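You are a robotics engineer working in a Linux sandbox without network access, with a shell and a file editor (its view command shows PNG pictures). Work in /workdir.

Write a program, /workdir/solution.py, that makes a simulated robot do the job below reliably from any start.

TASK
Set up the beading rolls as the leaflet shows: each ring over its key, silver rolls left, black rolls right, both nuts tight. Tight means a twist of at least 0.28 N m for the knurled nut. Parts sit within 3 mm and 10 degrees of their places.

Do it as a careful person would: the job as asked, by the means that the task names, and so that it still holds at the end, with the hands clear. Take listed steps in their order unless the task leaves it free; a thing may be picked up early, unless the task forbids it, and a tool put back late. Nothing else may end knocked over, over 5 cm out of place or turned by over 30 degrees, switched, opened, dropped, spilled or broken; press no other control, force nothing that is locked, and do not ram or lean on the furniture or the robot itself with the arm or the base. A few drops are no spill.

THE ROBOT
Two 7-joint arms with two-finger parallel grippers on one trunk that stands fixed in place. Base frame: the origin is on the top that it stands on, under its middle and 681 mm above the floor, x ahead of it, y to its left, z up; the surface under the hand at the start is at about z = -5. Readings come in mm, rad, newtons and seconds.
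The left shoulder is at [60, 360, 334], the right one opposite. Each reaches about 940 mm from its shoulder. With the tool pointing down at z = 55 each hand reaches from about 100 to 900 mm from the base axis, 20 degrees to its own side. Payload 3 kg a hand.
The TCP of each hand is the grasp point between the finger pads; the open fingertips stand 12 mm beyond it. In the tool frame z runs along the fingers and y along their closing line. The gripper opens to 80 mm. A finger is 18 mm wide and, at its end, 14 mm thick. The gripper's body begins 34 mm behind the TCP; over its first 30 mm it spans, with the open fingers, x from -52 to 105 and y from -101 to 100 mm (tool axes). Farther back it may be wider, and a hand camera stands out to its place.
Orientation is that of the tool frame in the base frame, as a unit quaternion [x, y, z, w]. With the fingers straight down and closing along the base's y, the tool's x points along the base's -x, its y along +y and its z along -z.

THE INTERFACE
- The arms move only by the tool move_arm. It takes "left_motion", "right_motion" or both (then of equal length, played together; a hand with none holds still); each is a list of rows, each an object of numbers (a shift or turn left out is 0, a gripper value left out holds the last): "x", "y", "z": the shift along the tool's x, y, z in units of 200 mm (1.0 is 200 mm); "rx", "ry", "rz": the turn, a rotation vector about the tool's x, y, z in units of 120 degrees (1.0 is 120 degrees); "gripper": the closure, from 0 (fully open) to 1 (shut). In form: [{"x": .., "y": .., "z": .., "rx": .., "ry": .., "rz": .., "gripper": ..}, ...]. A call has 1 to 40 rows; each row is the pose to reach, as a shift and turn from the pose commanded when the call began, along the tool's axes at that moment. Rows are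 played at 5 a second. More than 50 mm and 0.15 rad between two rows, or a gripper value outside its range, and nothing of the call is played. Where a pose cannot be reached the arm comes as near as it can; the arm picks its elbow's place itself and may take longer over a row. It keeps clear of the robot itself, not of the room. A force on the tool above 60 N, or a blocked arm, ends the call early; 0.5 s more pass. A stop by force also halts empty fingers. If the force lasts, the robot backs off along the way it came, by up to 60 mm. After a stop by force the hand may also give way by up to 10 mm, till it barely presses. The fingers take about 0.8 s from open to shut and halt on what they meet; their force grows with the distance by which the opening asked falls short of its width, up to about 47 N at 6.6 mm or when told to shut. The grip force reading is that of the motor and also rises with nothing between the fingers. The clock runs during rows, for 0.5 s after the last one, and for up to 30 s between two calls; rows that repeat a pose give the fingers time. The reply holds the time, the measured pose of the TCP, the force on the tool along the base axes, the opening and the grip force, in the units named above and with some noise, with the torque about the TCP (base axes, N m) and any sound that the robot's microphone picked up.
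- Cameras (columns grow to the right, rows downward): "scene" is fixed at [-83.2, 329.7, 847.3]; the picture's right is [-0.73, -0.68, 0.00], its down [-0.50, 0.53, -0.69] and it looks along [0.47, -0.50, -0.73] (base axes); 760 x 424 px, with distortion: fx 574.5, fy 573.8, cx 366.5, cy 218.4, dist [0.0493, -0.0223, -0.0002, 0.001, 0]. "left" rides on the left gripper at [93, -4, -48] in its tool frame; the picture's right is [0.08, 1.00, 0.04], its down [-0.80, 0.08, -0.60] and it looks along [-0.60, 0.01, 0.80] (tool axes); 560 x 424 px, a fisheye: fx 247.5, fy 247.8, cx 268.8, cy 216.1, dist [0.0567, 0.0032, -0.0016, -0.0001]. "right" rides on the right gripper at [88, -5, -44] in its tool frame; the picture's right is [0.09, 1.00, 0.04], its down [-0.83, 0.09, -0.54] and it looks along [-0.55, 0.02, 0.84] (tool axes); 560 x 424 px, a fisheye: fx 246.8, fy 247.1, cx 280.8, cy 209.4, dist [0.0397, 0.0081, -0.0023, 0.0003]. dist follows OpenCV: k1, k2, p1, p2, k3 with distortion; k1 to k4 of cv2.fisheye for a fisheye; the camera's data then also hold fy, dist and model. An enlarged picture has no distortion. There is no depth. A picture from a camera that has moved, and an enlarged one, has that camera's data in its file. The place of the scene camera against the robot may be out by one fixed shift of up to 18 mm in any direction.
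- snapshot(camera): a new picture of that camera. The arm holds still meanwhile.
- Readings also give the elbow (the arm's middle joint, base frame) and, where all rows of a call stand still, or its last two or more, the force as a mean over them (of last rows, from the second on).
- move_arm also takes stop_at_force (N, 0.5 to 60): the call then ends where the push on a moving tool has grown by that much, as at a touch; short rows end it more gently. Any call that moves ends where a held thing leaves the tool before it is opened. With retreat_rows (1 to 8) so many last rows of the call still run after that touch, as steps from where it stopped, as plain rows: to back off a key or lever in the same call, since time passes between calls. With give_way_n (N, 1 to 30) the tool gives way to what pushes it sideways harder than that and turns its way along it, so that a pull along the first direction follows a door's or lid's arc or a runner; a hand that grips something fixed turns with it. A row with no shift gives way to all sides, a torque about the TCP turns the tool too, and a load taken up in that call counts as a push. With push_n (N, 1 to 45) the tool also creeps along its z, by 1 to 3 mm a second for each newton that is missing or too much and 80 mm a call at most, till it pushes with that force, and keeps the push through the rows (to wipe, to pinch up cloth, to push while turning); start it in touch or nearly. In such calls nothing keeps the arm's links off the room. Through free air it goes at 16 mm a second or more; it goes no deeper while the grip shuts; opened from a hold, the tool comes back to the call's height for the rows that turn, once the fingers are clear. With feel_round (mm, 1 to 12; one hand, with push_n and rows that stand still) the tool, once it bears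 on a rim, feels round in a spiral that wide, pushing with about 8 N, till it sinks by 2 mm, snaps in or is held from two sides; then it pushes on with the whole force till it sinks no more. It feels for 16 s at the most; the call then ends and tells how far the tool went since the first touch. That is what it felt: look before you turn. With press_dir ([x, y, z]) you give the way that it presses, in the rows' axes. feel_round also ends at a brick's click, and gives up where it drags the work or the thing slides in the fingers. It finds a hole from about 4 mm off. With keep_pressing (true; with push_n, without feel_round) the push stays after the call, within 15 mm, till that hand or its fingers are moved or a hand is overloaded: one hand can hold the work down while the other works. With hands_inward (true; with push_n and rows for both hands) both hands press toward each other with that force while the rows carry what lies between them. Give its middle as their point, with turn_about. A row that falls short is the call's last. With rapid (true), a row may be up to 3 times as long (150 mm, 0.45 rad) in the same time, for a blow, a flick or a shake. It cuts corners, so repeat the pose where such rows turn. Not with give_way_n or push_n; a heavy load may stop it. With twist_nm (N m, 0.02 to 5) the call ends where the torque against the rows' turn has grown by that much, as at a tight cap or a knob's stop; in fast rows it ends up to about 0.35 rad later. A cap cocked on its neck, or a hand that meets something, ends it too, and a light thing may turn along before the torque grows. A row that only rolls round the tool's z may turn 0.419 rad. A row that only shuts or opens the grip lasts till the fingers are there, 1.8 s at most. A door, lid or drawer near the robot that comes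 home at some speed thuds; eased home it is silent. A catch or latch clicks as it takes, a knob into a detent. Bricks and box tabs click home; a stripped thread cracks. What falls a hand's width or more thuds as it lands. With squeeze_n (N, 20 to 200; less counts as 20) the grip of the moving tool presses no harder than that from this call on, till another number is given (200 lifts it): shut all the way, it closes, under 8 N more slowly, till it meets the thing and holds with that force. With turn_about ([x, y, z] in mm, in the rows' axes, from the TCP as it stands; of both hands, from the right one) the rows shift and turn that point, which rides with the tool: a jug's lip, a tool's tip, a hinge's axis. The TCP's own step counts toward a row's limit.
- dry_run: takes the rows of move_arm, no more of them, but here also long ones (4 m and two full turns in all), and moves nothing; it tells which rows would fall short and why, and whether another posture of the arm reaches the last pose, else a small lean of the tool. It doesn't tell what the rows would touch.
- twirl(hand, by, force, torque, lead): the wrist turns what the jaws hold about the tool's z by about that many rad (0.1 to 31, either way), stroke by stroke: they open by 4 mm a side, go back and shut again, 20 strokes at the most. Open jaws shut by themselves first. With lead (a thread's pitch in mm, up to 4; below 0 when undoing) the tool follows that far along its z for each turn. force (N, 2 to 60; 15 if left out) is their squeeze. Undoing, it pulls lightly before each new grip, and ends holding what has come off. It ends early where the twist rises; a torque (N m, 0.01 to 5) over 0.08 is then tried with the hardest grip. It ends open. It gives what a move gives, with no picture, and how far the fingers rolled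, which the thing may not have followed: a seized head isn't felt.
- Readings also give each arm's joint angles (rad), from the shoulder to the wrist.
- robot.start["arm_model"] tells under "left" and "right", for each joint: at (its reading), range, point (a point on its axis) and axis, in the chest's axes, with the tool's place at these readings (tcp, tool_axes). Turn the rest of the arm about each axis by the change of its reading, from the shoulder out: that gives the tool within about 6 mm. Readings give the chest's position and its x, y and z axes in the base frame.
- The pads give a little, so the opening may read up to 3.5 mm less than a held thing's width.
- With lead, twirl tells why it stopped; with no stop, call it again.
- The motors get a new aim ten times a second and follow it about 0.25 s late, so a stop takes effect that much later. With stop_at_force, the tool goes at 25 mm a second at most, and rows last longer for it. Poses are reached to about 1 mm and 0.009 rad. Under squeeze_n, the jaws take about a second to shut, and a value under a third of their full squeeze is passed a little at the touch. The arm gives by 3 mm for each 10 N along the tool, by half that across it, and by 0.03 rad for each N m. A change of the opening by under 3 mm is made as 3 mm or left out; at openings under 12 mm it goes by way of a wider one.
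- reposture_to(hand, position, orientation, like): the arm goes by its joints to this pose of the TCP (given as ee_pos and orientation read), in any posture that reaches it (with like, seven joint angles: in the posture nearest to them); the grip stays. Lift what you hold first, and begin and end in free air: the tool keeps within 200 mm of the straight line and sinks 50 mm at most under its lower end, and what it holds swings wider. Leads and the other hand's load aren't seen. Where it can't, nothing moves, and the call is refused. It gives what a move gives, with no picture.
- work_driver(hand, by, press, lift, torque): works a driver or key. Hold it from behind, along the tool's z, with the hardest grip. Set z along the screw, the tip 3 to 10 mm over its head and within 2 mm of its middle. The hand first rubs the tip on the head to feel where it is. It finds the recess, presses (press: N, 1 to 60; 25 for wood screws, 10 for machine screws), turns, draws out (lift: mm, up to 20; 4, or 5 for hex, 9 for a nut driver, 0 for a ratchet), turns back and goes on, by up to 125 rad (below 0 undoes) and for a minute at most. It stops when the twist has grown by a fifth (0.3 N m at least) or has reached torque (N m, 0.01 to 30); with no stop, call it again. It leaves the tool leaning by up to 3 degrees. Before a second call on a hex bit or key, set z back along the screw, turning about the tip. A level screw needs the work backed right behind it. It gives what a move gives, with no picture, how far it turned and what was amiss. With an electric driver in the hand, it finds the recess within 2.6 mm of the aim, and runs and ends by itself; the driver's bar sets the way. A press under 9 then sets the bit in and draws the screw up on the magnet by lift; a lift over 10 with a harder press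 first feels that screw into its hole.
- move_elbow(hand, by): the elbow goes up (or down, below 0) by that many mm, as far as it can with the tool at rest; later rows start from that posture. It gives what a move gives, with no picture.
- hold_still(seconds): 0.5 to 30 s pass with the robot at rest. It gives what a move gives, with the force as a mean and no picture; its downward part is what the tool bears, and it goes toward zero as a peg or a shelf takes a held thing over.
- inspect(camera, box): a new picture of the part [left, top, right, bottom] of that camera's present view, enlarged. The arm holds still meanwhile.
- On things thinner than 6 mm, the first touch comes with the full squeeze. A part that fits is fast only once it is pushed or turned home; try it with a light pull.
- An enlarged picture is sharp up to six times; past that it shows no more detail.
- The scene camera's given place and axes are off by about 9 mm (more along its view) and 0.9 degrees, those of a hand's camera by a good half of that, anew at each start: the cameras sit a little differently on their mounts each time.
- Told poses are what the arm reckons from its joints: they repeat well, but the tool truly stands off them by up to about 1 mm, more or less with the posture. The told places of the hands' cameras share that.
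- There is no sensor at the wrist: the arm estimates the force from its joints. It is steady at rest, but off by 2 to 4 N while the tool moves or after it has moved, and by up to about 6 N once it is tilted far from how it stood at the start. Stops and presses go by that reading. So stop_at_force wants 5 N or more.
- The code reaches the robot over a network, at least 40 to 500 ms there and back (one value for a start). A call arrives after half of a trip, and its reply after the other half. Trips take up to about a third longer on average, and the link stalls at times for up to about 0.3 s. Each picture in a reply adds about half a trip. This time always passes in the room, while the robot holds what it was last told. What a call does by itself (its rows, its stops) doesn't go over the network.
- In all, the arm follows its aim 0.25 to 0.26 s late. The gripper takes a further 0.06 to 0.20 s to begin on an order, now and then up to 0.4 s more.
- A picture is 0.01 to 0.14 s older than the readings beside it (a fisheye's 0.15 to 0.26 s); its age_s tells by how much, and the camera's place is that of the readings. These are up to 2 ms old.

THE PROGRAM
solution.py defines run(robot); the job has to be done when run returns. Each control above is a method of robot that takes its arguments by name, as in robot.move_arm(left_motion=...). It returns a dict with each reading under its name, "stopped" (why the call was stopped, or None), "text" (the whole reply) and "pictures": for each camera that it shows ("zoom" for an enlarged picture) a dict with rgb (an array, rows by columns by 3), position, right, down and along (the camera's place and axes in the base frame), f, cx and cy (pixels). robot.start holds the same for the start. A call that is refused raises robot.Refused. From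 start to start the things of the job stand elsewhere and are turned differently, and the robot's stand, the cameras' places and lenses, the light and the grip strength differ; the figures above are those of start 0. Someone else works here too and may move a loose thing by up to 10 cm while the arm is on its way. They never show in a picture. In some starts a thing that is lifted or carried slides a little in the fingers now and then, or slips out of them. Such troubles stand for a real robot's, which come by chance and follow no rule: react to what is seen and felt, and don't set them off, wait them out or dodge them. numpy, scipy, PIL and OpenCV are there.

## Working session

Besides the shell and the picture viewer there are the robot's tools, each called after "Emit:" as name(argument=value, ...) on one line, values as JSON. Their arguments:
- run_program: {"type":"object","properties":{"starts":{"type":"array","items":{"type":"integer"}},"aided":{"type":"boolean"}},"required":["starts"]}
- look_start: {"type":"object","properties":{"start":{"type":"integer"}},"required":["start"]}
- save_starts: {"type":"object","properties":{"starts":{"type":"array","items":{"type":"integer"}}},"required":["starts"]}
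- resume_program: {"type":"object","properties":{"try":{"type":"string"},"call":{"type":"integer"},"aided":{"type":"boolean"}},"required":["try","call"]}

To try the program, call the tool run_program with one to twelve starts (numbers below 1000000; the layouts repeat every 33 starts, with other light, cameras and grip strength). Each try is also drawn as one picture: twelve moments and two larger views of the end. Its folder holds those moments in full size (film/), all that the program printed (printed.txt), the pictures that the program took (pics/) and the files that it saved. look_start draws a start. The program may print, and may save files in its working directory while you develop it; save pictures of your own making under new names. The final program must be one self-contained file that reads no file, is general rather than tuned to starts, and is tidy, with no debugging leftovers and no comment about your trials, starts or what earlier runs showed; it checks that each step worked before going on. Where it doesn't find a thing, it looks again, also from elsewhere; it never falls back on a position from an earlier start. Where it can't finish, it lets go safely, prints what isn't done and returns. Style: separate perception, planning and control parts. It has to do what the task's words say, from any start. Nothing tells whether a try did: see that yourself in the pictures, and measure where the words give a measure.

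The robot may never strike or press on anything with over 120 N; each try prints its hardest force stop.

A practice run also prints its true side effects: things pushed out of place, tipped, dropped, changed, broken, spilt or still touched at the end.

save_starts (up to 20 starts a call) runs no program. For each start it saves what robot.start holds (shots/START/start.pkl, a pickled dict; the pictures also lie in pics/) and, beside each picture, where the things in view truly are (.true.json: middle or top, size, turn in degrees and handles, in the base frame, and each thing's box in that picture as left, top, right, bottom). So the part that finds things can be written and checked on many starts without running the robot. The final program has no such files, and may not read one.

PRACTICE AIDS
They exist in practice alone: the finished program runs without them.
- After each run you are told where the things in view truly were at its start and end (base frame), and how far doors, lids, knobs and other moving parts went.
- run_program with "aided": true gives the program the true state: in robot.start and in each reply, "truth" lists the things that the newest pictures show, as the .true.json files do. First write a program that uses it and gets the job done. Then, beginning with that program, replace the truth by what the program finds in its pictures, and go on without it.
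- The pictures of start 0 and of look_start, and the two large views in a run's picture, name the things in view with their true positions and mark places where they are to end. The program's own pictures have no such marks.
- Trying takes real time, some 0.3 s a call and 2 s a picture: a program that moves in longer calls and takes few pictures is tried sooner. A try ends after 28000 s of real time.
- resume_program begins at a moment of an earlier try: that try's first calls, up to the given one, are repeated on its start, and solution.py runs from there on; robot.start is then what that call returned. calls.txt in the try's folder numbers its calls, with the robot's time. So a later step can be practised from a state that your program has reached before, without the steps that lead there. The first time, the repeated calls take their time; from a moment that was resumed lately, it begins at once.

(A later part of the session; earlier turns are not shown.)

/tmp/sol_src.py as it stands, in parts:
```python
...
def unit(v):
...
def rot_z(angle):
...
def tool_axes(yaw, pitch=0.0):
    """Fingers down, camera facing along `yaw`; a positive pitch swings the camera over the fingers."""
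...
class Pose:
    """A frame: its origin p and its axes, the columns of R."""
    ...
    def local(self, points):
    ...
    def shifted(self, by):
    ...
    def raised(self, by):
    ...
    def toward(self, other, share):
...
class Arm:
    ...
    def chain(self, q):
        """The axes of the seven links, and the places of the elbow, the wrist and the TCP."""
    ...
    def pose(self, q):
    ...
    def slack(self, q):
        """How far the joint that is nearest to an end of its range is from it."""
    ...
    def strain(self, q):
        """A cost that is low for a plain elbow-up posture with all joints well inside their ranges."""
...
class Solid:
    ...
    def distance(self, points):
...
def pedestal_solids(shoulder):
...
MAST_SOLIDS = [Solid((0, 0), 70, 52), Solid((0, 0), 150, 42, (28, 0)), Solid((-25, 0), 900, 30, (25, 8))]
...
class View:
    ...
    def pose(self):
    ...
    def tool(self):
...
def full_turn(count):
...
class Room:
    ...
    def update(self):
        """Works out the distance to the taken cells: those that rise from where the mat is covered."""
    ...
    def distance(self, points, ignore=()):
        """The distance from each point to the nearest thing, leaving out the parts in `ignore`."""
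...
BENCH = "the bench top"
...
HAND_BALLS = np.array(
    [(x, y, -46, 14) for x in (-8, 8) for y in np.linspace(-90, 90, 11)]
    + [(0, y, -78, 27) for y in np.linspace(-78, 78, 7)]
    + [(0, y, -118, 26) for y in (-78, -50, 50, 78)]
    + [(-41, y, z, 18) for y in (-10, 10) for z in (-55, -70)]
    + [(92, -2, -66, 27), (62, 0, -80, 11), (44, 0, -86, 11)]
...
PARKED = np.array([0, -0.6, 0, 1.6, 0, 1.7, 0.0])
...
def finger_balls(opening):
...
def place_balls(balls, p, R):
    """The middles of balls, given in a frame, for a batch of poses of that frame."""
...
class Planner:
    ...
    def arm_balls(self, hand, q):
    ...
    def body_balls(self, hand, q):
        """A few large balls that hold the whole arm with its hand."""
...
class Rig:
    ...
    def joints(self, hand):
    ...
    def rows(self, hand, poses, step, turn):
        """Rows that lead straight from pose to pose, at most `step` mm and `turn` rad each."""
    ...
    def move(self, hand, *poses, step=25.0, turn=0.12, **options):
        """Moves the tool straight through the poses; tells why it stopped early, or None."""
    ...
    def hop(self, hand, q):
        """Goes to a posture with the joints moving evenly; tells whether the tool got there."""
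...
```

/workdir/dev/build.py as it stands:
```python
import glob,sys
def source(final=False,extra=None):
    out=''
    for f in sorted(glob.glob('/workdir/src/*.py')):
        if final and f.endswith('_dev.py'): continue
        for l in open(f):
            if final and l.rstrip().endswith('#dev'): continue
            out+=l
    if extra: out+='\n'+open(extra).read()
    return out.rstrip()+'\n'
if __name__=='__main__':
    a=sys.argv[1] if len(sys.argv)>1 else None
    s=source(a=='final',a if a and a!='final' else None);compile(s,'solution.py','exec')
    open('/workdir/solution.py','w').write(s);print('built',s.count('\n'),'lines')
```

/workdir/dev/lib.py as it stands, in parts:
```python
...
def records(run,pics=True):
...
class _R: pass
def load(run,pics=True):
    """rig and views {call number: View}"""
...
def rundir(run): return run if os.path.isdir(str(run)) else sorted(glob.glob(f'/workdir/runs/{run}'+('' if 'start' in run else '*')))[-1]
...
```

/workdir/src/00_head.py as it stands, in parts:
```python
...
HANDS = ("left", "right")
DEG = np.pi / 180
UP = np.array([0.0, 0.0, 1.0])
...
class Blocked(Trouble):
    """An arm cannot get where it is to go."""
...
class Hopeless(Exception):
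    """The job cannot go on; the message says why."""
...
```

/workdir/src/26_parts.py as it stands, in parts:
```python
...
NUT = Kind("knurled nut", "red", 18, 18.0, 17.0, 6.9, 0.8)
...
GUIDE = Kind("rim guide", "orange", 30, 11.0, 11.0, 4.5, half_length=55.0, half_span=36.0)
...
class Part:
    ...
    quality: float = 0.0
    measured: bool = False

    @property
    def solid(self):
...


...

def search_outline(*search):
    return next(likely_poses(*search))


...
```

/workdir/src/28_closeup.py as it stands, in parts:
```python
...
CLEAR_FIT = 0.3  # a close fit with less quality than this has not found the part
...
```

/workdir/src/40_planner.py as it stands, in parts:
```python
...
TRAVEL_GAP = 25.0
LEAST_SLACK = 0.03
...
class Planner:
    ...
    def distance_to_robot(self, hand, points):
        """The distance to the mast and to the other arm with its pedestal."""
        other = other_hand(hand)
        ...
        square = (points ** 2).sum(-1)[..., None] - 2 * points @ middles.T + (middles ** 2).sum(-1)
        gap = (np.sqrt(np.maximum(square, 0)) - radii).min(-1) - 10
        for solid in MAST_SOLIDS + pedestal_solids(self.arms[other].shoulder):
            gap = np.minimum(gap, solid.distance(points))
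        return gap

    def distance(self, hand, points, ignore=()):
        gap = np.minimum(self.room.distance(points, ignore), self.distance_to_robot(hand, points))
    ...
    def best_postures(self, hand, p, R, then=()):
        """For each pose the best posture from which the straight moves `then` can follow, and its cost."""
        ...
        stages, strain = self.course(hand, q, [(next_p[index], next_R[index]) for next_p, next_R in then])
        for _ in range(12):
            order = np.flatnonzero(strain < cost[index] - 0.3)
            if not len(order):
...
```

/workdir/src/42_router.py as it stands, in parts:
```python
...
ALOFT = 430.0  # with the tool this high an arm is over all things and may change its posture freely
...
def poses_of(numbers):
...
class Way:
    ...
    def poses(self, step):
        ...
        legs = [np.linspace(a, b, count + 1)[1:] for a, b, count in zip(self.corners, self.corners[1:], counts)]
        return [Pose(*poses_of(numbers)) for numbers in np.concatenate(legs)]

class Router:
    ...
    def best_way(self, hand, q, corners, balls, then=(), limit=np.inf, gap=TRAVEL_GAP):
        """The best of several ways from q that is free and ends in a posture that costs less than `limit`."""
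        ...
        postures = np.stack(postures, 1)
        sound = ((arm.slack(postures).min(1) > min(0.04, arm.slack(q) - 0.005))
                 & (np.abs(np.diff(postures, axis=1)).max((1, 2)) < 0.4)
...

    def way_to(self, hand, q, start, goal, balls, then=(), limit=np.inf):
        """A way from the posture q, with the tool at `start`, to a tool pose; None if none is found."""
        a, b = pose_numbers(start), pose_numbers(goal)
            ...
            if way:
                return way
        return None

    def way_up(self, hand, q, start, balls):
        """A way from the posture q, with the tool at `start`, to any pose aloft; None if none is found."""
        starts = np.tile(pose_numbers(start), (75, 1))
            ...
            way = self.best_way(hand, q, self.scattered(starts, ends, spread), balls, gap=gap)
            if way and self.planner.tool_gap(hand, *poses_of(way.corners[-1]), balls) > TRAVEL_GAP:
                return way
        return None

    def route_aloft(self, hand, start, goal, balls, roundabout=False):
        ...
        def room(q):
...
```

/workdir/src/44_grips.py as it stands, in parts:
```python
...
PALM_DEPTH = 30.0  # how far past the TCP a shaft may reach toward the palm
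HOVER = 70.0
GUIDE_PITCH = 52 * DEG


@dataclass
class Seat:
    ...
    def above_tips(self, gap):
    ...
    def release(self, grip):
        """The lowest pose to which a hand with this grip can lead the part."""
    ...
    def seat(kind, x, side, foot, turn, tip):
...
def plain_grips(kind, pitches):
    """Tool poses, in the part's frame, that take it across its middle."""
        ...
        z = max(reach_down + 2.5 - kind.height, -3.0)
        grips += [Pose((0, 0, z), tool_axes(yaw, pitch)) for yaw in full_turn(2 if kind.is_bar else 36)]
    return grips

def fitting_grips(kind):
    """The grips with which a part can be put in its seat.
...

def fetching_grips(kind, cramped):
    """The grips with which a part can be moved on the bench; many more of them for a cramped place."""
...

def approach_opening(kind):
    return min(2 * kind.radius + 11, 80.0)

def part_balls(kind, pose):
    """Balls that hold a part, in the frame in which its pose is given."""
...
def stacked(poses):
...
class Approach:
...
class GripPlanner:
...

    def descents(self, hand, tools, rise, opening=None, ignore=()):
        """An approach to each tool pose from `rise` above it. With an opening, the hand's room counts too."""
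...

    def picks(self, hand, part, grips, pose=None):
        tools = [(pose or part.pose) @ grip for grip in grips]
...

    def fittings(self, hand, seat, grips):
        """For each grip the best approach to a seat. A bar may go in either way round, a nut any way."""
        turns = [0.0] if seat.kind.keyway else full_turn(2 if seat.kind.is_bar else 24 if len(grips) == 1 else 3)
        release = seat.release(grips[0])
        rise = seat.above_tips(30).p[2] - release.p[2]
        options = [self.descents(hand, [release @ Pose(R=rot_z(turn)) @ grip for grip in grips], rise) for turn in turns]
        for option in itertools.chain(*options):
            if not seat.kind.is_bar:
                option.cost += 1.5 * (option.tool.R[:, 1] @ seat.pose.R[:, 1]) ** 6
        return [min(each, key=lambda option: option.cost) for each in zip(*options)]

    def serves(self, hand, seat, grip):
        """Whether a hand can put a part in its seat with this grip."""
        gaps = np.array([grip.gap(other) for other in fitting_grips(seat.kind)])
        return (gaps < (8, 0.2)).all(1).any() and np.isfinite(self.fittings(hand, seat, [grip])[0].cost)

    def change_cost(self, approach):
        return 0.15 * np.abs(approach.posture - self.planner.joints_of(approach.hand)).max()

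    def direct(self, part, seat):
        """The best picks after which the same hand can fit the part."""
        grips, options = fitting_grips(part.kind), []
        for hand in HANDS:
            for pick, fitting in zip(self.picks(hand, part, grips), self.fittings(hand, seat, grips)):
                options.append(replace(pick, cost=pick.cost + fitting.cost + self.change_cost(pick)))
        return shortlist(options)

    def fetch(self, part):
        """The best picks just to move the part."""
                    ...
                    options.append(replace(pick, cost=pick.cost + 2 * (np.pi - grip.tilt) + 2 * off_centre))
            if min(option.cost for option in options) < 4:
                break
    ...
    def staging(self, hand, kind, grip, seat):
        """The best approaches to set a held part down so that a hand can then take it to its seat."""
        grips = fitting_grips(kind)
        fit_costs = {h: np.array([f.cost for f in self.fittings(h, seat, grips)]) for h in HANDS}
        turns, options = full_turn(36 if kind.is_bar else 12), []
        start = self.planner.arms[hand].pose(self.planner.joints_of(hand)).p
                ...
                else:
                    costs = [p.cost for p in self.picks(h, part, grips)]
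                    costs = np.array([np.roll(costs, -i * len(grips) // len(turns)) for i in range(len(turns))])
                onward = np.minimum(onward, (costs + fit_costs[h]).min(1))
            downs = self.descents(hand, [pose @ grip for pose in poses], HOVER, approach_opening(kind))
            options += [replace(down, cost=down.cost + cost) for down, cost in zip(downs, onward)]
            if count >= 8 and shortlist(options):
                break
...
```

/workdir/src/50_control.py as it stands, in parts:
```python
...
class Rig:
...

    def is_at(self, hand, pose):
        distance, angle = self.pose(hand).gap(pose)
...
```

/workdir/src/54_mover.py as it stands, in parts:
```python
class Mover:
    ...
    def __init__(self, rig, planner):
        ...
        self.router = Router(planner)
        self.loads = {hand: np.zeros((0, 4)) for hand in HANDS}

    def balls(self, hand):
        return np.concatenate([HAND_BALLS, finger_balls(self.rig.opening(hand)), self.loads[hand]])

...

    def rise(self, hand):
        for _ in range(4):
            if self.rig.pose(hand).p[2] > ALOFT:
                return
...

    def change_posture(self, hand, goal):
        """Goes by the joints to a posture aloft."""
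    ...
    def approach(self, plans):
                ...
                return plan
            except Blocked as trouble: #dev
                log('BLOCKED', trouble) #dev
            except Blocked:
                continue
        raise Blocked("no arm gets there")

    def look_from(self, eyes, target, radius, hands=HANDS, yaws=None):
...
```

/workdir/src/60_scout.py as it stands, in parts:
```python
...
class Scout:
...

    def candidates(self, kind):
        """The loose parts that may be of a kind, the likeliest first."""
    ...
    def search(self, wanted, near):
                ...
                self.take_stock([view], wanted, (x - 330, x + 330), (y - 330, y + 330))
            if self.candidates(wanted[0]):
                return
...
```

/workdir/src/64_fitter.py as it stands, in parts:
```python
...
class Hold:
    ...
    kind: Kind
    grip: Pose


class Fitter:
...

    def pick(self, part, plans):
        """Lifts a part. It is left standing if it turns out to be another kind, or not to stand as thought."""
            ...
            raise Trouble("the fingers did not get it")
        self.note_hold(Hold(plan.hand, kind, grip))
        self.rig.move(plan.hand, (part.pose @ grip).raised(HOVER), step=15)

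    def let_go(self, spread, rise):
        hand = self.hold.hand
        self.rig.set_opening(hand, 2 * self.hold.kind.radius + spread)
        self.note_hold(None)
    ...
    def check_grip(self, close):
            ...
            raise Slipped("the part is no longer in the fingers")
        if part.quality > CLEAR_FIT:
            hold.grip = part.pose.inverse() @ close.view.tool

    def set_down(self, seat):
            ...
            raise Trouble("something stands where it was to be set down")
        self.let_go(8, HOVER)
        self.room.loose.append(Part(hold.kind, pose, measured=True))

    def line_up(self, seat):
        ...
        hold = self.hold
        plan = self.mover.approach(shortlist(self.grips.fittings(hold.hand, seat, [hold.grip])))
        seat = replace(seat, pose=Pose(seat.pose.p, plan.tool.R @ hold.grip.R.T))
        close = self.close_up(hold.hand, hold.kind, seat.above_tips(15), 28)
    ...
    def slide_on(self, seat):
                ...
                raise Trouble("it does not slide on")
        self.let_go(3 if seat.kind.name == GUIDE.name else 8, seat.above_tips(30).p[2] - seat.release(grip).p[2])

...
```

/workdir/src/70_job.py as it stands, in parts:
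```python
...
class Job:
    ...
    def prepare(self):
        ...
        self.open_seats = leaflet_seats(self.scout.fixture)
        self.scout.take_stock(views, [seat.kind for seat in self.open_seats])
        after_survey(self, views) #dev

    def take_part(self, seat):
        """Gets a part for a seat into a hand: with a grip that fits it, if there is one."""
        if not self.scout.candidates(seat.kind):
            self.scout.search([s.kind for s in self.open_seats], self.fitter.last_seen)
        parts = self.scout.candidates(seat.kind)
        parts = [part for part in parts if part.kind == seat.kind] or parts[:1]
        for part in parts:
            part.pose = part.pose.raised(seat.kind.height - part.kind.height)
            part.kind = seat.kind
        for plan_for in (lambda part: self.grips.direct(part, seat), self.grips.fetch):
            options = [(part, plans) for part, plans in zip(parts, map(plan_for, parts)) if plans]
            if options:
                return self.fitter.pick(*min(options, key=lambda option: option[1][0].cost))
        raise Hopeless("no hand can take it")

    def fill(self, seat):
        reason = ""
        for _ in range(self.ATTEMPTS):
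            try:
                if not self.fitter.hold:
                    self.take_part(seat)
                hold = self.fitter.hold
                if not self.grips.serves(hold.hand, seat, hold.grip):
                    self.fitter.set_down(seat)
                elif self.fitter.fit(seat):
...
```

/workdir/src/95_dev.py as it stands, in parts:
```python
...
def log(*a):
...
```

```bash
cd /workdir
grep -v "stock" runs/013_start2/log.txt | sed -n '/SEAT right brass/,$p' | cut -c1-200| head -24; echo;  grep -v "stock" runs/013_start1/log.txt | sed -n '/^\[154 /,$p' | cut -c1-200| head -24; grep -v "stock" runs/013_start1/log.txt | tail -5 | cut -c1-200; grep -h " hop " runs/013*/log.txt | awk '{print $6}' | sort -n | tail -5;  grep -h " way " runs/013*/log.txt | sed 's/.*off //' | awk '{print $1}' | sort -n | tail -12 | xargs; tail -1 runs/013_start2/log.txt
```

```text
[300 t542] === SEAT right brass bush cpu 41.01
[300 t542] approach right [ 235.71 -517.07   13.08] cost 7.37 [-1.44  0.21  0.87  2.73  2.61 -0.32 -1.12]
[300 t542] BLOCKED the right arm found no way
[300 t542] approach right [ 235.71 -517.07   13.08] cost 7.63 [-1.45  0.21  0.89  2.73  2.6  -0.32 -0.4 ]
[300 t542] BLOCKED the right arm found no way
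[300 t542] approach right [ 235.71 -517.07   13.08] cost 8.02 [-1.9   0.5   1.44  2.86  1.93 -0.53 -3.17]
[300 t542] BLOCKED the right arm found no way
[300 t542] approach right [ 235.71 -517.07   13.08] cost 8.23 [-1.45  0.21  0.89  2.73  2.6  -0.32  0.12]
[300 t542] BLOCKED the right arm found no way
[300 t542] TROUBLE Blocked('no arm gets there')
[300 t542] approach right [ 235.71 -517.07   13.08] cost 7.37 [-1.44  0.21  0.87  2.73  2.61 -0.32 -1.12]
[300 t542] BLOCKED the right arm found no way
[300 t542] approach right [ 235.71 -517.07   13.08] cost 7.63 [-1.45  0.21  0.89  2.73  2.6  -0.32 -0.4 ]
[300 t542] BLOCKED the right arm found no way
[300 t542] approach right [ 235.71 -517.07   13.08] cost 8.02 [-1.9   0.5   1.44  2.86  1.93 -0.53 -3.17]
[300 t542] BLOCKED the right arm found no way
[300 t542] approach right [ 235.71 -517.07   13.08] cost 8.23 [-1.45  0.21  0.89  2.73  2.6  -0.32  0.12]
[300 t542] BLOCKED the right arm found no way
[300 t542] TROUBLE Blocked('no arm gets there')
[300 t542] approach right [ 235.71 -517.07   13.08] cost 7.37 [-1.44  0.21  0.87  2.73  2.61 -0.32 -1.12]
[300 t542] BLOCKED the right arm found no way
[300 t542] approach right [ 235.71 -517.07   13.08] cost 7.63 [-1.45  0.21  0.89  2.73  2.6  -0.32 -0.4 ]
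[300 t542] BLOCKED the right arm found no way
[300 t542] approach right [ 235.71 -517.07   13.08] cost 8.02 [-1.9   0.5   1.44  2.86  1.93 -0.53 -3.17]

[154 t312]     move_arm {'left hand out of reach, approached as far as the arm can': "row 14 (row 14: the arm would meet the robot's body; short by 10.0 mm and 0.0 rad)"}
[154 t312] WAY FAILED left None (np.float64(10.190776424189998), np.float64(0.004835175651261339))
[158 t323] BLOCKED the left arm found no way up
[158 t323] approach left [ 172.1  -321.31   23.48] cost 5.91 [ 0.48  1.42  1.32  1.47 -1.11  1.27 -1.36]
[159 t325]     move_arm {'left hand out of reach, approached as far as the arm can': 'row 2 (row 2: the arm would meet the other arm; short by 13.0 mm and 0.0 rad)'}
[160 t326]     move_arm {'left hand out of reach, approached as far as the arm can': 'row 1 (row 1: the arm would meet the other arm; short by 20.0 mm and 0.0 rad)'}
[161 t327]     move_arm {'left hand out of reach, approached as far as the arm can': 'row 1 (row 1: the arm would meet the other arm; short by 31.0 mm and 0.0 rad)'}
[161 t327] WAY FAILED left None (np.float64(150.07139090640968), np.float64(0.0066026388984178185))
[162 t328]     move_arm {'left hand out of reach, approached as far as the arm can': 'row 1 (row 1: the arm would meet the other arm; short by 27.0 mm and 0.0 rad)'}
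[162 t328] WAY FAILED left None (np.float64(149.7622810889251), np.float64(0.004847618109116043))
[162 t328] BLOCKED the left arm found no way up
[162 t328] approach left [ 172.1  -321.31   23.48] cost 6.38 [ 1.35  1.04 -0.19  1.1   0.78  1.54  0.74]
[163 t330] way left 6 [[174, -317, 291], [181, -302, 348], [195, -272, 442], [195, -272, 440]] off 0.01 [ 0.22  0.7   1.49  1.53 -0.51  1.37 -0.81]
[165 t336] hop left 2 0.04 [ 1.05 -0.61 -0.48  2.3  -0.26  1.43  0.46]
[166 t341]     move_arm {'left hand out of reach, approached as far as the arm can': "row 21 (row 21: the arm would meet the robot's body; short by 35.0 mm and 0.0 rad)"}
[166 t341] WAY FAILED left None (np.float64(33.71112671323713), np.float64(0.003267297769969475))
[167 t342]     move_arm {'left hand out of reach, approached as far as the arm can': "row 1 (row 1: the arm would meet the robot's body; short by 34.0 mm and 0.0 rad)"}
[167 t342] WAY FAILED left None (np.float64(34.03437586799095), np.float64(0.0033651447920899323))
[168 t343]     move_arm {'left hand out of reach, approached as far as the arm can': "row 1 (row 1: the arm would meet the robot's body; short by 34.0 mm and 0.0 rad)"}
[168 t343] WAY FAILED left None (np.float64(34.03437586799095), np.float64(0.0033651447920899167))
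[169 t344]     move_arm {'left hand out of reach, approached as far as the arm can': "row 1 (row 1: the arm would meet the robot's body; short by 34.0 mm and 0.0 rad)"}
[169 t344] WAY FAILED left None (np.float64(34.03437586799095), np.float64(0.0027469784192990674))
[169 t344] BLOCKED the left arm found no way
[169 t344] approach left [ 174.02 -318.38   23.48] cost 6.58 [ 0.52  0.98  0.88  1.98 -0.02  0.04  1.98]
[416 t935] WAY FAILED left None (np.float64(28.127038229807006), np.float64(0.0441977332792643))
[416 t935] BLOCKED the left arm found no way
[416 t935] TROUBLE Blocked('no arm gets there')
[417 t939] way left 16 [[190, -316, 117], [202, -286, 195], [319, -16, 460], [327, 1, 440]] off 0.19 [ 0.4  -0.44  0.35  2.24  0.46  1.3   1.55]
[417 t939] real 574.37 cpu 99.2
0.05
0.08
0.08
0.09
0.11
0.04 0.04 0.04 0.04 0.05 0.06 0.06 0.08 0.08 0.11 0.13 0.19
[301 t574] real 453.1 cpu 115.3
```

```bash
cd /workdir && grep -rh -i "dry" runs/00*/printed.txt runs/00*/calls.txt 2>/dev/null | cut -c1-300 | head -5; cat >> dev/lib.py <<'E'
def job_at(run,n=None):
    """a Job restored from the last checkpoint at or before call n, with the readings of call n"""
    import gzip,re
    run=rundir(run);N=sorted(int(re.search(r'state(\d+)',f)[1]) for f in glob.glob(run+'/state*.gz'));n=n or N[-1]
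    for k,name,kw,r in records(run,False):
        if k==0: R=_R();R.start=r;job=Job(R)
        elif k<=n and name not in('inspect','dry_run'): job.rig.readings.update(r)
    restore(job,pickle.load(gzip.open(run+f'/state{max(x for x in N if x<=n)}.gz')))
    for h in HANDS: job.rig.aim[h]=job.rig.pose(h);job.mover.planner.resting[h]=job.mover.planner.body_balls(h,PARKED)
    return job
E
cat > /tmp/a.py <<'E'
exec(open('/workdir/dev/lib.py').read())
job=job_at('013_start1');pl=job.mover.planner;seen=set()
for n,name,kw,r in records(rundir('013_start1'),False):
    m=r.get('left hand out of reach, approached as far as the arm can')
    if m:
        q=np.array(r['left_joint angles']);key=tuple((q*4).round())
        if key in seen: continue
        seen.add(key);mid,rad,tcp,ax=pl.arm_balls('left',q);B=np.r_[HAND_BALLS,finger_balls(r['left_gripper_width'])];P=np.r_[mid,place_balls(B,tcp,ax)];rad=np.r_[rad,B[:,3]]
        out=[]
        for s in pedestal_solids(job.rig.arms['right'].shoulder)+MAST_SOLIDS: g=s.distance(P)-rad;out.append((int(g.min()),int(g.argmin())))
        M,R=pl.resting['right'];g=np.linalg.norm(P[:,None]-M,axis=-1)-R-rad[:,None]
        print(n,tcp.round(),m.split(': ')[1][18:35],out,int(g.min()),np.array(np.unravel_index(g.argmin(),g.shape)))
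E
python3 /tmp/a.py | head -30
```

```text
14 23.1 s dry_run
15 23.1 s dry_run
154 [ 175. -317.  102.]  the robot's body [(18, 49), (37, 60), (21, 49), (216, 27), (179, 13), (134, 12)] 35 [13  0]
159 [ 174. -318.  291.]  the other arm; s [(22, 49), (219, 64), (145, 60), (298, 0), (251, 0), (124, 12)] 3 [16  0]
166 [ 182. -299.  116.]  the robot's body [(33, 53), (57, 60), (40, 64), (261, 37), (238, 37), (17, 6)] 55 [53  2]
174 [ 182. -302.  124.]  the robot's body [(31, 53), (56, 68), (40, 72), (204, 26), (146, 14), (135, 13)] 37 [13  0]
195 [ 193. -326.  119.]  the robot's body [(32, 53), (56, 68), (40, 72), (225, 14), (168, 14), (150, 11)] 29 [13  0]
196 [ 193. -326.  120.]  the robot's body [(32, 53), (56, 68), (40, 72), (226, 14), (169, 14), (150, 11)] 29 [13  0]
217 [ 188. -309.  114.]  the robot's body [(34, 53), (49, 68), (41, 72), (210, 26), (152, 14), (141, 11)] 25 [13  0]
226 [ 178. -319.  294.]  the other arm; s [(27, 49), (222, 64), (149, 60), (298, 0), (252, 0), (122, 12)] 4 [16  0]
244 [ 175. -313.  113.]  the robot's body [(19, 51), (53, 68), (30, 51), (240, 16), (217, 16), (166, 12)] 26 [13  0]
260 [ 183. -304.  114.]  the robot's body [(30, 53), (47, 68), (40, 72), (198, 14), (138, 14), (131, 13)] 39 [13  0]
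291 [ 186. -309.  150.]  the robot's body [(32, 53), (80, 68), (41, 72), (221, 26), (166, 14), (137, 11)] 35 [13  0]
311 [ 189. -316.  117.]  the robot's body [(30, 53), (51, 68), (40, 72), (213, 14), (154, 14), (146, 11)] 28 [13  0]
340 [ 184. -307.  132.]  the robot's body [(30, 53), (64, 68), (39, 72), (212, 26), (157, 14), (136, 11)] 29 [13  0]
369 [ 187. -311.  148.]  the robot's body [(32, 53), (79, 68), (40, 72), (223, 26), (169, 14), (137, 11)] 30 [13  0]
400 [ 175. -318.  102.]  the robot's body [(18, 49), (36, 60), (21, 49), (217, 27), (179, 13), (135, 12)] 36 [13  0]
```

```bash
cd /workdir && cat > exp/probe.py <<'E'
def run(robot):
    import os,re
    robot=Recorder(robot);job=Job(robot);rig=job.rig;rng=np.random.default_rng(0);print(os.getcwd(),os.path.exists('/workdir/runs/013_start2/cal.pkl'))
    for h in HANDS: rig.move(h,rig.pose(h).shifted([-30,0,150]),step=40)
    for h in HANDS: rig.hop(h,PARKED)
    h='right';out=[];t=_time.time()
    for i in range(150):
        if i%3==0: c=np.array([0,0,0.]);b=rng.uniform(-1.3,1.0)
        else: c=np.array([60,-360,0.]);b=rng.uniform(-1.7,1.5)
        d=rot_z(b)[:,0];z=rng.choice([15,15,80,140,220]);yaw=rng.uniform(-2.5,2.5);pitch=0
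        if i%2: yaw=b+rng.uniform(-.6,.6);pitch=rng.uniform(0,.8)
        R=tool_axes(yaw,pitch);A=Pose(c+d*330+z*UP,R);B=Pose(c+d*60+z*UP,R)
        P=[rig.aim[h].toward(Pose(A.p+d*60+UP*200,R),k/7) for k in range(1,8)];P+=[P[-1].toward(A,k/4) for k in range(1,5)];P+=[A.toward(B,k/27) for k in range(1,28)]
        r=robot.dry_run(**{h+'_motion':rig.rows(h,P,1000,10)});r={k:v for k,v in r.items() if k not in('pictures','truth')}
        if i in(1,): print(str(r)[:1500])
        out.append(([(p.p,p.R) for p in P],r))
    print(str({k:v for k,v in robot.dry_run(**{h+'_motion':rig.rows(h,P[:3],1000,10)}).items() if k!='truth'})[:600],_time.time()-t)
    _pk.dump((rig.joints(h),out),open('probe.pkl','wb'))
E
python3 dev/build.py exp/probe.py
```

```text
built 2292 lines
```

Emit:
run_program(starts=[2], aided=true)

```text
start 2: the program ran to its end; ended at 21 s after 155 calls; force stops 0; side effects: none; picture: runs/014_start2/film.png
truly, at the start (base frame, mm): long spacer middle [412.0, -183.0, 11.0], turned -89.0 degrees; triple ridged roll middle [367.0, -249.0, 11.0], turned -152.0 degrees; short spacer middle [266.0, -300.0, 7.0], turned -80.0 degrees; twin ridged roll middle [417.0, 69.0, 13.0], turned -130.0 degrees; brass bush middle [301.0, 128.0, 7.0], turned 128.0 degrees; long spacer middle [467.0, 209.0, 11.0], turned 119.0 degrees; triple grooved roll middle [478.0, 141.0, 11.0], turned 113.0 degrees; short spacer middle [129.0, -68.0, 7.0], turned -30.0 degrees; twin grooved roll middle [178.0, -193.0, 13.0], turned -50.0 degrees; brass bush middle [235.0, -517.0, 7.0], turned -130.0 degrees; steady bridge middle [413.0, -463.0, 7.0], turned -144.0 degrees; rim guide middle [308.0, 207.0, 13.0], turned -65.0 degrees; knurled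 nut middle [244.0, -441.0, 8.0], turned -149.0 degrees; knurled nut middle [422.0, -327.0, 8.0], turned 41.0 degrees; leaflet middle [575.0, -119.0, 119.0], turned -89.0 degrees; deionised water jug middle [603.0, -548.0, 127.0], turned 121.0 degrees
truly, at the end (base frame, mm): long spacer middle [412.0, -183.0, 11.0], turned -89.0 degrees; triple ridged roll middle [367.0, -249.0, 11.0], turned -152.0 degrees; short spacer middle [266.0, -300.0, 7.0], turned -80.0 degrees; twin ridged roll middle [417.0, 69.0, 13.0], turned -130.0 degrees; brass bush middle [301.0, 128.0, 7.0], turned 128.0 degrees; long spacer middle [467.0, 209.0, 11.0], turned 119.0 degrees; triple grooved roll middle [478.0, 141.0, 11.0], turned 113.0 degrees; short spacer middle [129.0, -68.0, 7.0], turned -30.0 degrees; twin grooved roll middle [178.0, -193.0, 13.0], turned -50.0 degrees; brass bush middle [235.0, -517.0, 7.0], turned -130.0 degrees; steady bridge middle [413.0, -463.0, 7.0], turned -144.0 degrees; rim guide middle [308.0, 207.0, 13.0], turned -65.0 degrees; knurled nut middle [244.0, -441.0, 8.0], turned -149.0 degrees; knurled nut middle [422.0, -327.0, 8.0], turned 41.0 degrees
/workdir/runs/014_start2 True
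{'stopped': None, 'text': "right hand would fall short: row 30, 31, 32, 33, 34, 35, 36, 37, 38 (row 30: the arm would meet the robot's body; short by 9.0 mm and 0.0 rad; no clear posture reaches the last pose from here)", 'right hand would fall short': "row 30, 31, 32, 33, 34, 35, 36, 37, 38 (row 30: the arm would meet the robot's body; short by 9.0 mm and 0.0 rad; no clear posture reaches the last pose from here)"}
{'stopped': None, 'text': 'every row is in reach', 'every row is in reach': '', 'pictures': {}} 78.81392478942871
```

```bash
cd /workdir && cat > /tmp/a.py <<'E'
exec(open('/workdir/dev/lib.py').read())
import re
job=job_at('013_start2');pl=job.mover.planner;q0,O=pickle.load(open('/workdir/runs/014_start2/probe.pkl','rb'));arm=job.rig.arms['right'];rows=[]
for P,r in O:
    m=re.search(r'\(row (\d+): (.*?); short by (\S+) mm and (\S+) rad',r['text'])
    if not m: continue
    k=int(m[1]);q=q0
    if k<12 or 'meet' not in m[2]: continue
    for p,R in P[:k-1]: q=arm.follow(q,p,R,5)
    T=Pose(*P[k-2]).toward(Pose(*P[k-1]),max(1-float(m[3])/10,0));q=arm.follow(q,T.p,T.R)
    mid,rad,tcp,ax=pl.arm_balls('right',q);B=np.r_[HAND_BALLS,finger_balls(80)];X=np.r_[mid[-4:],place_balls(B,tcp,ax)];ra=np.r_[rad[-4:],B[:,3]]
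    out=[]
    for s in pedestal_solids(arm.shoulder)+MAST_SOLIDS: g=s.distance(X)-ra;out.append((int(g.min()),int(g.argmin())-4))
    g=np.linalg.norm(X[:,None]-mid[:4],axis=-1)-rad[:4]-ra[:,None];i=int(np.argmin([o[0] for o in out]))
    rows.append((m[2][19:],i,out[i],X[out[i][1]+4].round().astype(int).tolist(),'own',int(g.min()),int(g.argmin()//4-4),'slack',round(float(arm.slack(q)),2)))
for r in sorted(rows): print(*r)
E
python3 /tmp/a.py | awk 'NR%2' | head -60
```

```text
the robot's body 0 (-51, -3) [66, -297, 222] own -51 -3 slack -0.15
the robot's body 0 (-32, -2) [128, -406, 222] own -6 -2 slack -0.23
the robot's body 0 (-19, -3) [130, -295, 222] own -26 -2 slack -0.2
the robot's body 0 (0, 37) [110, -432, 189] own 14 37 slack -0.11
the robot's body 0 (3, -2) [139, -272, 222] own 5 -2 slack -0.15
the robot's body 0 (7, 37) [133, -300, 327] own 13 37 slack -0.01
the robot's body 0 (11, -2) [187, -359, 224] own 16 -2 slack -0.14
the robot's body 0 (12, -3) [121, -248, 242] own 14 -4 slack -0.03
the robot's body 0 (20, 37) [144, -293, 309] own 34 37 slack -0.08
the robot's body 0 (20, 37) [167, -361, 315] own 39 37 slack -0.05
the robot's body 0 (32, -3) [194, -299, 242] own 43 -3 slack -0.03
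the robot's body 0 (49, 37) [185, -304, 237] own 65 37 slack -0.08
the robot's body 0 (61, 22) [168, -259, 284] own 44 22 slack -0.07
the robot's body 0 (64, -3) [141, -463, 430] own 41 37 slack -0.06
the robot's body 0 (72, -3) [226, -275, 347] own 66 -2 slack -0.06
the robot's body 0 (83, -2) [219, -395, 427] own 71 -3 slack -0.08
the robot's body 1 (4, 37) [125, -453, 89] own 102 43 slack 0.12
the robot's body 1 (10, 37) [124, -253, 87] own 37 -3 slack 0.14
the robot's body 2 (8, 37) [99, -458, 119] own 51 -2 slack -0.0
the robot's body 2 (12, 37) [80, -465, 127] own 61 37 slack 0.13
the robot's body 2 (16, 37) [132, -447, 113] own 48 -2 slack -0.04
the robot's body 2 (23, 37) [156, -289, 125] own 84 -4 slack 0.07
the robot's body 2 (30, 37) [174, -310, 108] own 61 -2 slack -0.06
the robot's body 4 (-55, 37) [35, 3, 122] own 222 -4 slack 0.74
the robot's body 4 (-42, 20) [34, 12, 120] own 185 37 slack 0.53
the robot's body 4 (-39, 37) [29, 30, 115] own 193 -4 slack 0.61
the robot's body 4 (-28, 21) [53, -12, 61] own 115 -4 slack 0.15
the robot's body 5 (-63, -3) [11, -26, 369] own 111 -2 slack 0.21
the robot's body 5 (-57, -3) [-22, -35, 347] own 146 -2 slack 0.32
the robot's body 5 (-50, 21) [-6, 1, 266] own 132 -2 slack 0.23
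the robot's body 5 (-37, -3) [28, -47, 431] own 146 -4 slack 0.42
the robot's body 5 (-36, 28) [20, -14, 218] own 102 -2 slack 0.13
the robot's body 5 (-17, -2) [55, 46, 222] own 268 -2 slack 0.35
```

```bash
cd /workdir && python3 - <<'E'
def sub(f,*pairs):
    s=open('src/'+f).read()
    for a,b in pairs:
        if isinstance(a,tuple): i=s.index(a[0]);j=s.index(a[1],i) if a[1] else len(s);s=s[:i]+b+s[j:]
        else: assert a in s,(f,a);s=s.replace(a,b)
    open('src/'+f,'w').write(s)
open('dev/ed.py','w').write('''def sub(f,*pairs):
    import glob
    f=glob.glob('/workdir/src/'+f+'*')[0];s=open(f).read()
    for a,b in pairs:
        if isinstance(a,tuple): i=s.index(a[0]);j=s.index(a[1],i) if a[1] else len(s);s=s[:i]+b+s[j:]
        else: assert a in s,(f,a);s=s.replace(a,b)
    open(f,'w').write(s)
''')
sub('40_planner.py',
('''        gap = (np.sqrt(np.maximum(square, 0)) - radii).min(-1) - 10
        for solid in MAST_SOLIDS + pedestal_solids(self.arms[other].shoulder):
            gap = np.minimum(gap, solid.distance(points))
        return gap
''','''        gaps = [(np.sqrt(np.maximum(square, 0)) - radii).min(-1) - 10]
        gaps += [solid.distance(points) - 32 for solid in pedestal_solids(self.arms[other].shoulder)]
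        return np.minimum.reduce(gaps + [solid.distance(points) for solid in MAST_SOLIDS])
'''),
('"""The distance to the mast and to the other arm with its pedestal."""','"""The distance to the mast and to the other arm with its pedestal, less the margin that the robot keeps."""'),
('''            gap = np.minimum(gap, solid.distance(points))
        return gap

    def tool_gap''','''            gap = np.minimum(gap, solid.distance(points) - 8)
        return gap

    def tool_gap'''),
('''for hand in HANDS}

    def arm_balls''','''for hand in HANDS}
        self.barred = {hand: [] for hand in HANDS}

    def arm_balls'''),
('''        for _ in range(12):
''','''        for barred in self.barred[hand]:
            strain[np.abs(q - barred).max(-1) < 0.5] = np.inf
        for _ in range(12):
'''))
sub('42_router.py',
('def way_to(','def ways_to('),('"""A way from the posture q, with the tool at `start`, to a tool pose; None if none is found."""','"""Ways from the posture q, with the tool at `start`, to a tool pose; the plainest first."""'),
('''            if way:
                return way
        return None
''','''            if way:
                yield way
'''),
('def way_up(','def ways_up('),('"""A way from the posture q, with the tool at `start`, to any pose aloft; None if none is found."""','"""Ways from the posture q, with the tool at `start`, to any pose aloft; the plainest first."""'),
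('''> TRAVEL_GAP:
                return way
        return None
''','''> TRAVEL_GAP:
                yield way
'''),
('min(0.04, arm.slack(q) - 0.005)','min(LEAST_SLACK, arm.slack(q)) - 0.02'),
("        return [Pose(*poses_of(numbers)) for numbers in np.concatenate(legs)]","        return [Pose(*poses_of(numbers)) for numbers in [*np.concatenate(legs)[:-1], self.corners[-1]]]"))
sub('50_control.py',
('    def is_at(','''    def reaches(self, hand, poses):
        """Whether the robot itself finds that it can move the tool through these poses."""
        rows = self.rows(hand, poses[::-(-(-len(poses) // 40))][::-1], np.inf, np.inf)
        return "fall short" not in self.robot.dry_run(**{hand + "_motion": rows})["text"]

    def is_at('''),
("poses[::-(-(-len(poses) // 40))][::-1]","poses[::-1][::len(poses) // 40 + 1][::-1]"))
sub('54_mover.py',
(('    def rise(','    def change_posture'),'''    def follow_any(self, hand, ways, then=()):
        """Moves along the first of the ways that the robot finds within its reach, as well as the poses `then`."""
        way = next((way for way in ways if way and self.rig.reaches(hand, way.poses(35) + list(then))), None)
        return way is not None and self.follow(hand, way)

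    def rise(self, hand):
        rig = self.rig
        for attempt in range(4):
            if rig.pose(hand).p[2] > ALOFT:
                return
            if not self.follow_any(hand, self.router.ways_up(hand, rig.joints(hand), rig.aim[hand], self.balls(hand))):
                outward = unit((rig.aim[hand].p - rig.arms[hand].shoulder) * [1, 1, 0])
                rig.move(hand, rig.aim[hand].shifted(30 * UP + 10 * attempt * outward), stop_at_force=12)
        if rig.pose(hand).p[2] < ALOFT:
            raise Blocked(f"the {hand} arm found no way up")

'''),
(('        for _ in range(4):\n            way = router.way_to','    def approach'),'''        if self.follow_any(hand, router.ways_to(hand, rig.joints(hand), rig.aim[hand], goal, balls, then, limit), then):
            return None
        for back in itertools.islice(router.ways_up(hand, posture, goal, balls), 2):
            self.change_posture(hand, back.posture)
            down = router.best_way(hand, rig.joints(hand), back.corners[None, ::-1], balls, then, gap=6)
            others = router.ways_to(hand, rig.joints(hand), rig.aim[hand], goal, balls, then)
            if self.follow_any(hand, itertools.chain([down], others), then):
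                return None
        if self.follow_any(hand, router.ways_to(hand, rig.joints(hand), rig.aim[hand], goal, balls, then), then):
            return None
        raise Blocked(f"the {hand} arm found no way")

'''),
('''            except Blocked as trouble: #dev
                log('BLOCKED', trouble) #dev
            except Blocked:
                continue
        raise Blocked("no arm''','''            except Blocked:
                log('BLOCKED', _tb.format_exc().splitlines()[-1]) #dev
                self.planner.barred[plan.hand].append(plan.posture)
        raise Blocked("no arm'''))
sub('44_grips.py',
(('def fitting_grips','def fetching_grips'),'''def end_grips(kind, inset, pitches, z):
    """Tool poses that take a bar across one of its ends, leaning away from its middle."""
    return [Pose(R=rot_z(turn)) @ Pose((kind.half_length - inset, 0, z), tool_axes(np.pi, pitch))
            for pitch in pitches for turn in (0, np.pi)]


def fitting_grips(kind, leaning):
    """The grips with which a part can be put in its seat: from straight above, or else with the hand leaning.

    The rim guide goes in below the stacks, so it is always held by one end with the hand leaning away from them.
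    """
    if kind.name == GUIDE.name:
        return end_grips(kind, 4.5, [GUIDE_PITCH], 21 - kind.height)
    if not leaning:
        return plain_grips(kind, [0.0])
    pitches = np.array([14, 28, 40]) * DEG
    return plain_grips(kind, pitches) + (end_grips(kind, 10, pitches, 17 - kind.height) if kind.is_bar else [])


'''),
(('    def descents','    def picks'),'''    def descents(self, hand, tools, rise, opening, ignore=(), least=(1.0, 4.0), caution=3.0):
        """An approach to each tool pose from `rise` above it, with the `least` room round the fingers and the hand."""
        p, R = stacked(tools)
        cost, postures = np.zeros(len(p)), np.zeros((len(p), 7))
        levels = p + np.linspace(0, rise, 4)[:, None, None] * UP
        for balls, needed, wanted in zip((finger_balls(opening), HAND_BALLS), least, (4.0, 15.0)):
            gap = self.planner.tool_gap(hand, levels, R, balls, (BENCH, *ignore)).min(0)
            cost += np.where(gap > needed, caution * np.exp(-np.maximum(gap, 0) / wanted), np.inf)
        roomy = np.isfinite(cost)
        if roomy.any():
            p, R = p[roomy], R[roomy]
            postures[roomy], strain = self.planner.best_postures(hand, p + rise * UP, R, [(p + rise / 2 * UP, R), (p, R)])
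            cost[roomy] += strain
        return [Approach(hand, *each) for each in zip(postures, tools, cost)]

'''),
(('    def fittings','    def fetch('),'''    def fittings(self, hand, seat, grips):
        """For each grip the best approach to a seat. A bar may go in either way round, a nut any way."""
        turns = [0.0] if seat.kind.keyway else full_turn(2 if seat.kind.is_bar else 24 if len(grips) == 1 else 4)
        rise = seat.above_tips(30).p[2] - seat.release(grips[0]).p[2]
        least = (-4.0, -4.0) if seat.kind.name == GUIDE.name else (0.0, 0.0)
        options = [self.descents(hand, [seat.release(grip) @ Pose(R=rot_z(turn)) @ grip for grip in grips], rise,
                                 release_opening(seat.kind), least=least, caution=0.0) for turn in turns]
        return [min(each, key=lambda option: option.cost) for each in zip(*options)]

    def change_cost(self, approach):
        return 0.15 * np.abs(approach.posture - self.planner.joints_of(approach.hand)).max()

    def direct(self, part, seat):
        """The best picks after which the same hand can fit the part."""
        options = []
        for leaning in (False, True):
            grips = fitting_grips(part.kind, leaning)
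            for hand in HANDS:
                for pick, fitting in zip(self.picks(hand, part, grips), self.fittings(hand, seat, grips)):
                    extra = fitting.cost + self.change_cost(pick) + lean_cost(part.kind, pick.tool)
                    options.append(replace(pick, cost=pick.cost + extra))
            if min(option.cost for option in options) < EASY:
                break
        return shortlist(options)

'''),
('''options) < 4:''','options) < EASY - 1:'),
("HOVER = 70.0\n","HOVER = 70.0\nEASY = 4.5  # a way to do a step that costs less than this needs no search for a better one\n"),
('def part_balls','''def release_opening(kind):
    return 2 * kind.radius + (3 if kind.name == GUIDE.name else 7)


def lean_cost(kind, tool):
    """Parts are best fitted from straight above, a nut most of all."""
    lean = np.pi - tool.tilt
    return 0.0 if kind.name == GUIDE.name or lean < 0.1 else 2 * lean + (6.0 if kind.name == NUT.name else 0.7)


def part_balls'''),
('''        grips = fitting_grips(kind)
        fit_costs = {h: np.array([f.cost for f in self.fittings(h, seat, grips)]) for h in HANDS}
''','''        for leaning in (False, True):
            grips = fitting_grips(kind, leaning)
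            fit_costs = {h: np.array([f.cost + lean_cost(kind, f.tool) for f in self.fittings(h, seat, grips)]) for h in HANDS}
            if np.min(list(fit_costs.values())) < EASY + 4 * (kind.name == NUT.name):
                break
'''),
('''                    costs = [p.cost for p in self.picks(h, part, grips)]
                    costs = np.array([np.roll(costs, -i * len(grips) // len(turns)) for i in range(len(turns))])
''','''                    costs = np.reshape([p.cost for p in self.picks(h, part, grips)], (-1, GRIP_YAWS))
                    costs = np.array([np.roll(costs, -i * GRIP_YAWS // len(turns), 1).ravel() for i in range(len(turns))])
'''),
("full_turn(2 if kind.is_bar else 36)]","full_turn(2 if kind.is_bar else GRIP_YAWS)]"),
("GUIDE_PITCH = 52 * DEG\n","GUIDE_PITCH = 52 * DEG\nGRIP_YAWS = 36\n"),
("if count >= 8 and","if count >= 5 and"))
sub('70_job.py',
(('    def take_part','    def fill'),'''    def take_part(self, seat):
        """Gets a part for a seat into a hand, with a grip that fits it unless it is much easier to move it first."""
        if self.scout.lacks(seat.kind, self.wanted):
            self.scout.search(self.wanted, self.fitter.last_seen)
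        parts = self.scout.likeliest(seat.kind)
        options = [(plans[0].cost, part, plans, True) for part in parts if (plans := self.grips.direct(part, seat))]
        if min((option[0] for option in options), default=np.inf) > EASY + 1:
            extra = EASY + self.grips.least_fitting_cost(seat)
            options += [(plans[0].cost + extra + 100 * part.set_down, part, plans, False)
                        for part in parts if (plans := self.grips.fetch(part))]
        if not options:
            raise Hopeless("no hand can take it")
        self.fitter.pick(*min(options, key=lambda option: option[0])[1:])

    @property
    def wanted(self):
        return [seat.kind for seat in self.open_seats]

'''),
("self.scout.take_stock(views, [seat.kind for seat in self.open_seats])","self.scout.take_stock(views, self.wanted)"),
('''                hold = self.fitter.hold
                if not self.grips.serves(hold.hand, seat, hold.grip):
''','''                if not self.fitter.hold.for_seat:
'''))
sub('44_grips.py',
(('        for leaning in (False, True):\n            grips = fitting_grips(kind, leaning)','        turns, options'),'        grips, fit_costs = self.fitting_costs(seat)\n'),
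('    def change_cost','''    def fitting_costs(self, seat):
        """The grips that serve a seat best, and for each hand what a fitting with each of them costs."""
        grips, costs = [], {hand: [] for hand in HANDS}
        for leaning in (False, True):
            more = fitting_grips(seat.kind, leaning)
            grips += more
            for hand in HANDS:
                costs[hand] += [f.cost + lean_cost(seat.kind, f.tool) for f in self.fittings(hand, seat, more)]
            if np.min(list(costs.values())) < EASY - 1:
                break
        return grips, costs

    def least_fitting_cost(self, seat):
        return np.min(list(self.fitting_costs(seat)[1].values()))

    def change_cost'''))
sub('26_parts.py',("    measured: bool = False\n","    measured: bool = False\n    set_down: bool = False\n"))
sub('60_scout.py',
(('    def candidates','    def search'),'''    def lacks(self, kind, wanted):
        """Whether a part of this kind has to be looked for."""
        family = [part for part in self.room.loose if part.kind.family == kind.family]
        if any(part.kind == kind for part in family):
            return False
        return len(family) < sum(k.family == kind.family for k in wanted) or all(part.measured for part in family)

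    def likeliest(self, kind):
        """The loose parts that seem to be of a kind; failing that, one of its family that may have been mistaken."""
        if all(part.kind != kind for part in self.room.loose):
            part = next(p for p in self.room.loose if p.kind.family == kind.family and not p.measured)
            part.kind, part.pose = kind, part.pose.raised(kind.height - part.kind.height)
        return [part for part in self.room.loose if part.kind == kind]

'''),
("if self.candidates(wanted[0]):","if not self.lacks(wanted[0], wanted):"))
sub('64_fitter.py',
("    grip: Pose\n","    grip: Pose\n    for_seat: bool\n"),
("def pick(self, part, plans):","def pick(self, part, plans, for_seat):"),("Hold(plan.hand, kind, grip)","Hold(plan.hand, kind, grip, for_seat)"),
("Part(hold.kind, pose, measured=True)","Part(hold.kind, pose, measured=True, set_down=True)"),
("def let_go(self, spread, rise):","def let_go(self, rise):"),("2 * self.hold.kind.radius + spread","release_opening(self.hold.kind)"),("let_go(8, HOVER)","let_go(HOVER)"),("3 if seat.kind.name == GUIDE.name else 8, ",""),
('''        plan = self.mover.approach(shortlist(self.grips.fittings(hold.hand, seat, [hold.grip])))
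''','''        plans = shortlist(self.grips.fittings(hold.hand, seat, [hold.grip]))
        hold.for_seat = bool(plans)
        plan = self.mover.approach(plans)
'''),
("        if part.quality > CLEAR_FIT:\n","        if part.quality > CLEAR_FIT and unit(part.pose.local(close.view.pose.p))[2] > 0.2:\n"))
E
python3 - <<'E'
exec(open('/workdir/dev/lib.py').read())
print(tool_axes(0,.9)[:,2],tool_axes(0,0)[:,0], sys.version)
E
```

```text
[-0.78  0.   -0.62] [-1.  0. -0.] 3.13.15 (main, Aug  5 2026, 12:25:43) [GCC 15.3.0]
```

```bash
cd /workdir && sed -i 's/tool_axes(np.pi, pitch))/tool_axes(0.0, pitch))/' src/44_grips.py && cat > dev/res.sh <<'E'
#!/bin/bash
# res.sh RUN CALL [extra.py]: builds a solution.py that goes on from a checkpoint
cat > /tmp/res.py <<X
def _prep(self):
    restore(self,_pk.load(_gz.open('/workdir/runs/$1/state$2.gz')))
Job.prepare=_prep
_run2=run
def run(robot):
    first=_pk.load(open('/workdir/runs/$1/rec.pkl','rb'))[3]
    for p in first['pictures'].values(): p['rgb']=cv2.imdecode(p['rgb'],1)
    now=robot.hold_still(seconds=.5)
    for k,v in list(first.items()):
        if k not in robot.start or k=='pictures': robot.start[k]=v
    robot.start.update({k:v for k,v in now.items() if k!='pictures'})
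    _run2(robot)
X
[ -n "$3" ] && cat $3 >> /tmp/res.py
cd /workdir; python3 dev/build.py /tmp/res.py
E
chmod +x dev/res.sh; dev/res.sh 013_start2 300; sed -n 299,303p runs/013_start2/calls.txt
```

```text
built 2340 lines
299 541.9 s hold_still
300 542.0 s inspect
301 574.2 s move_arm
```

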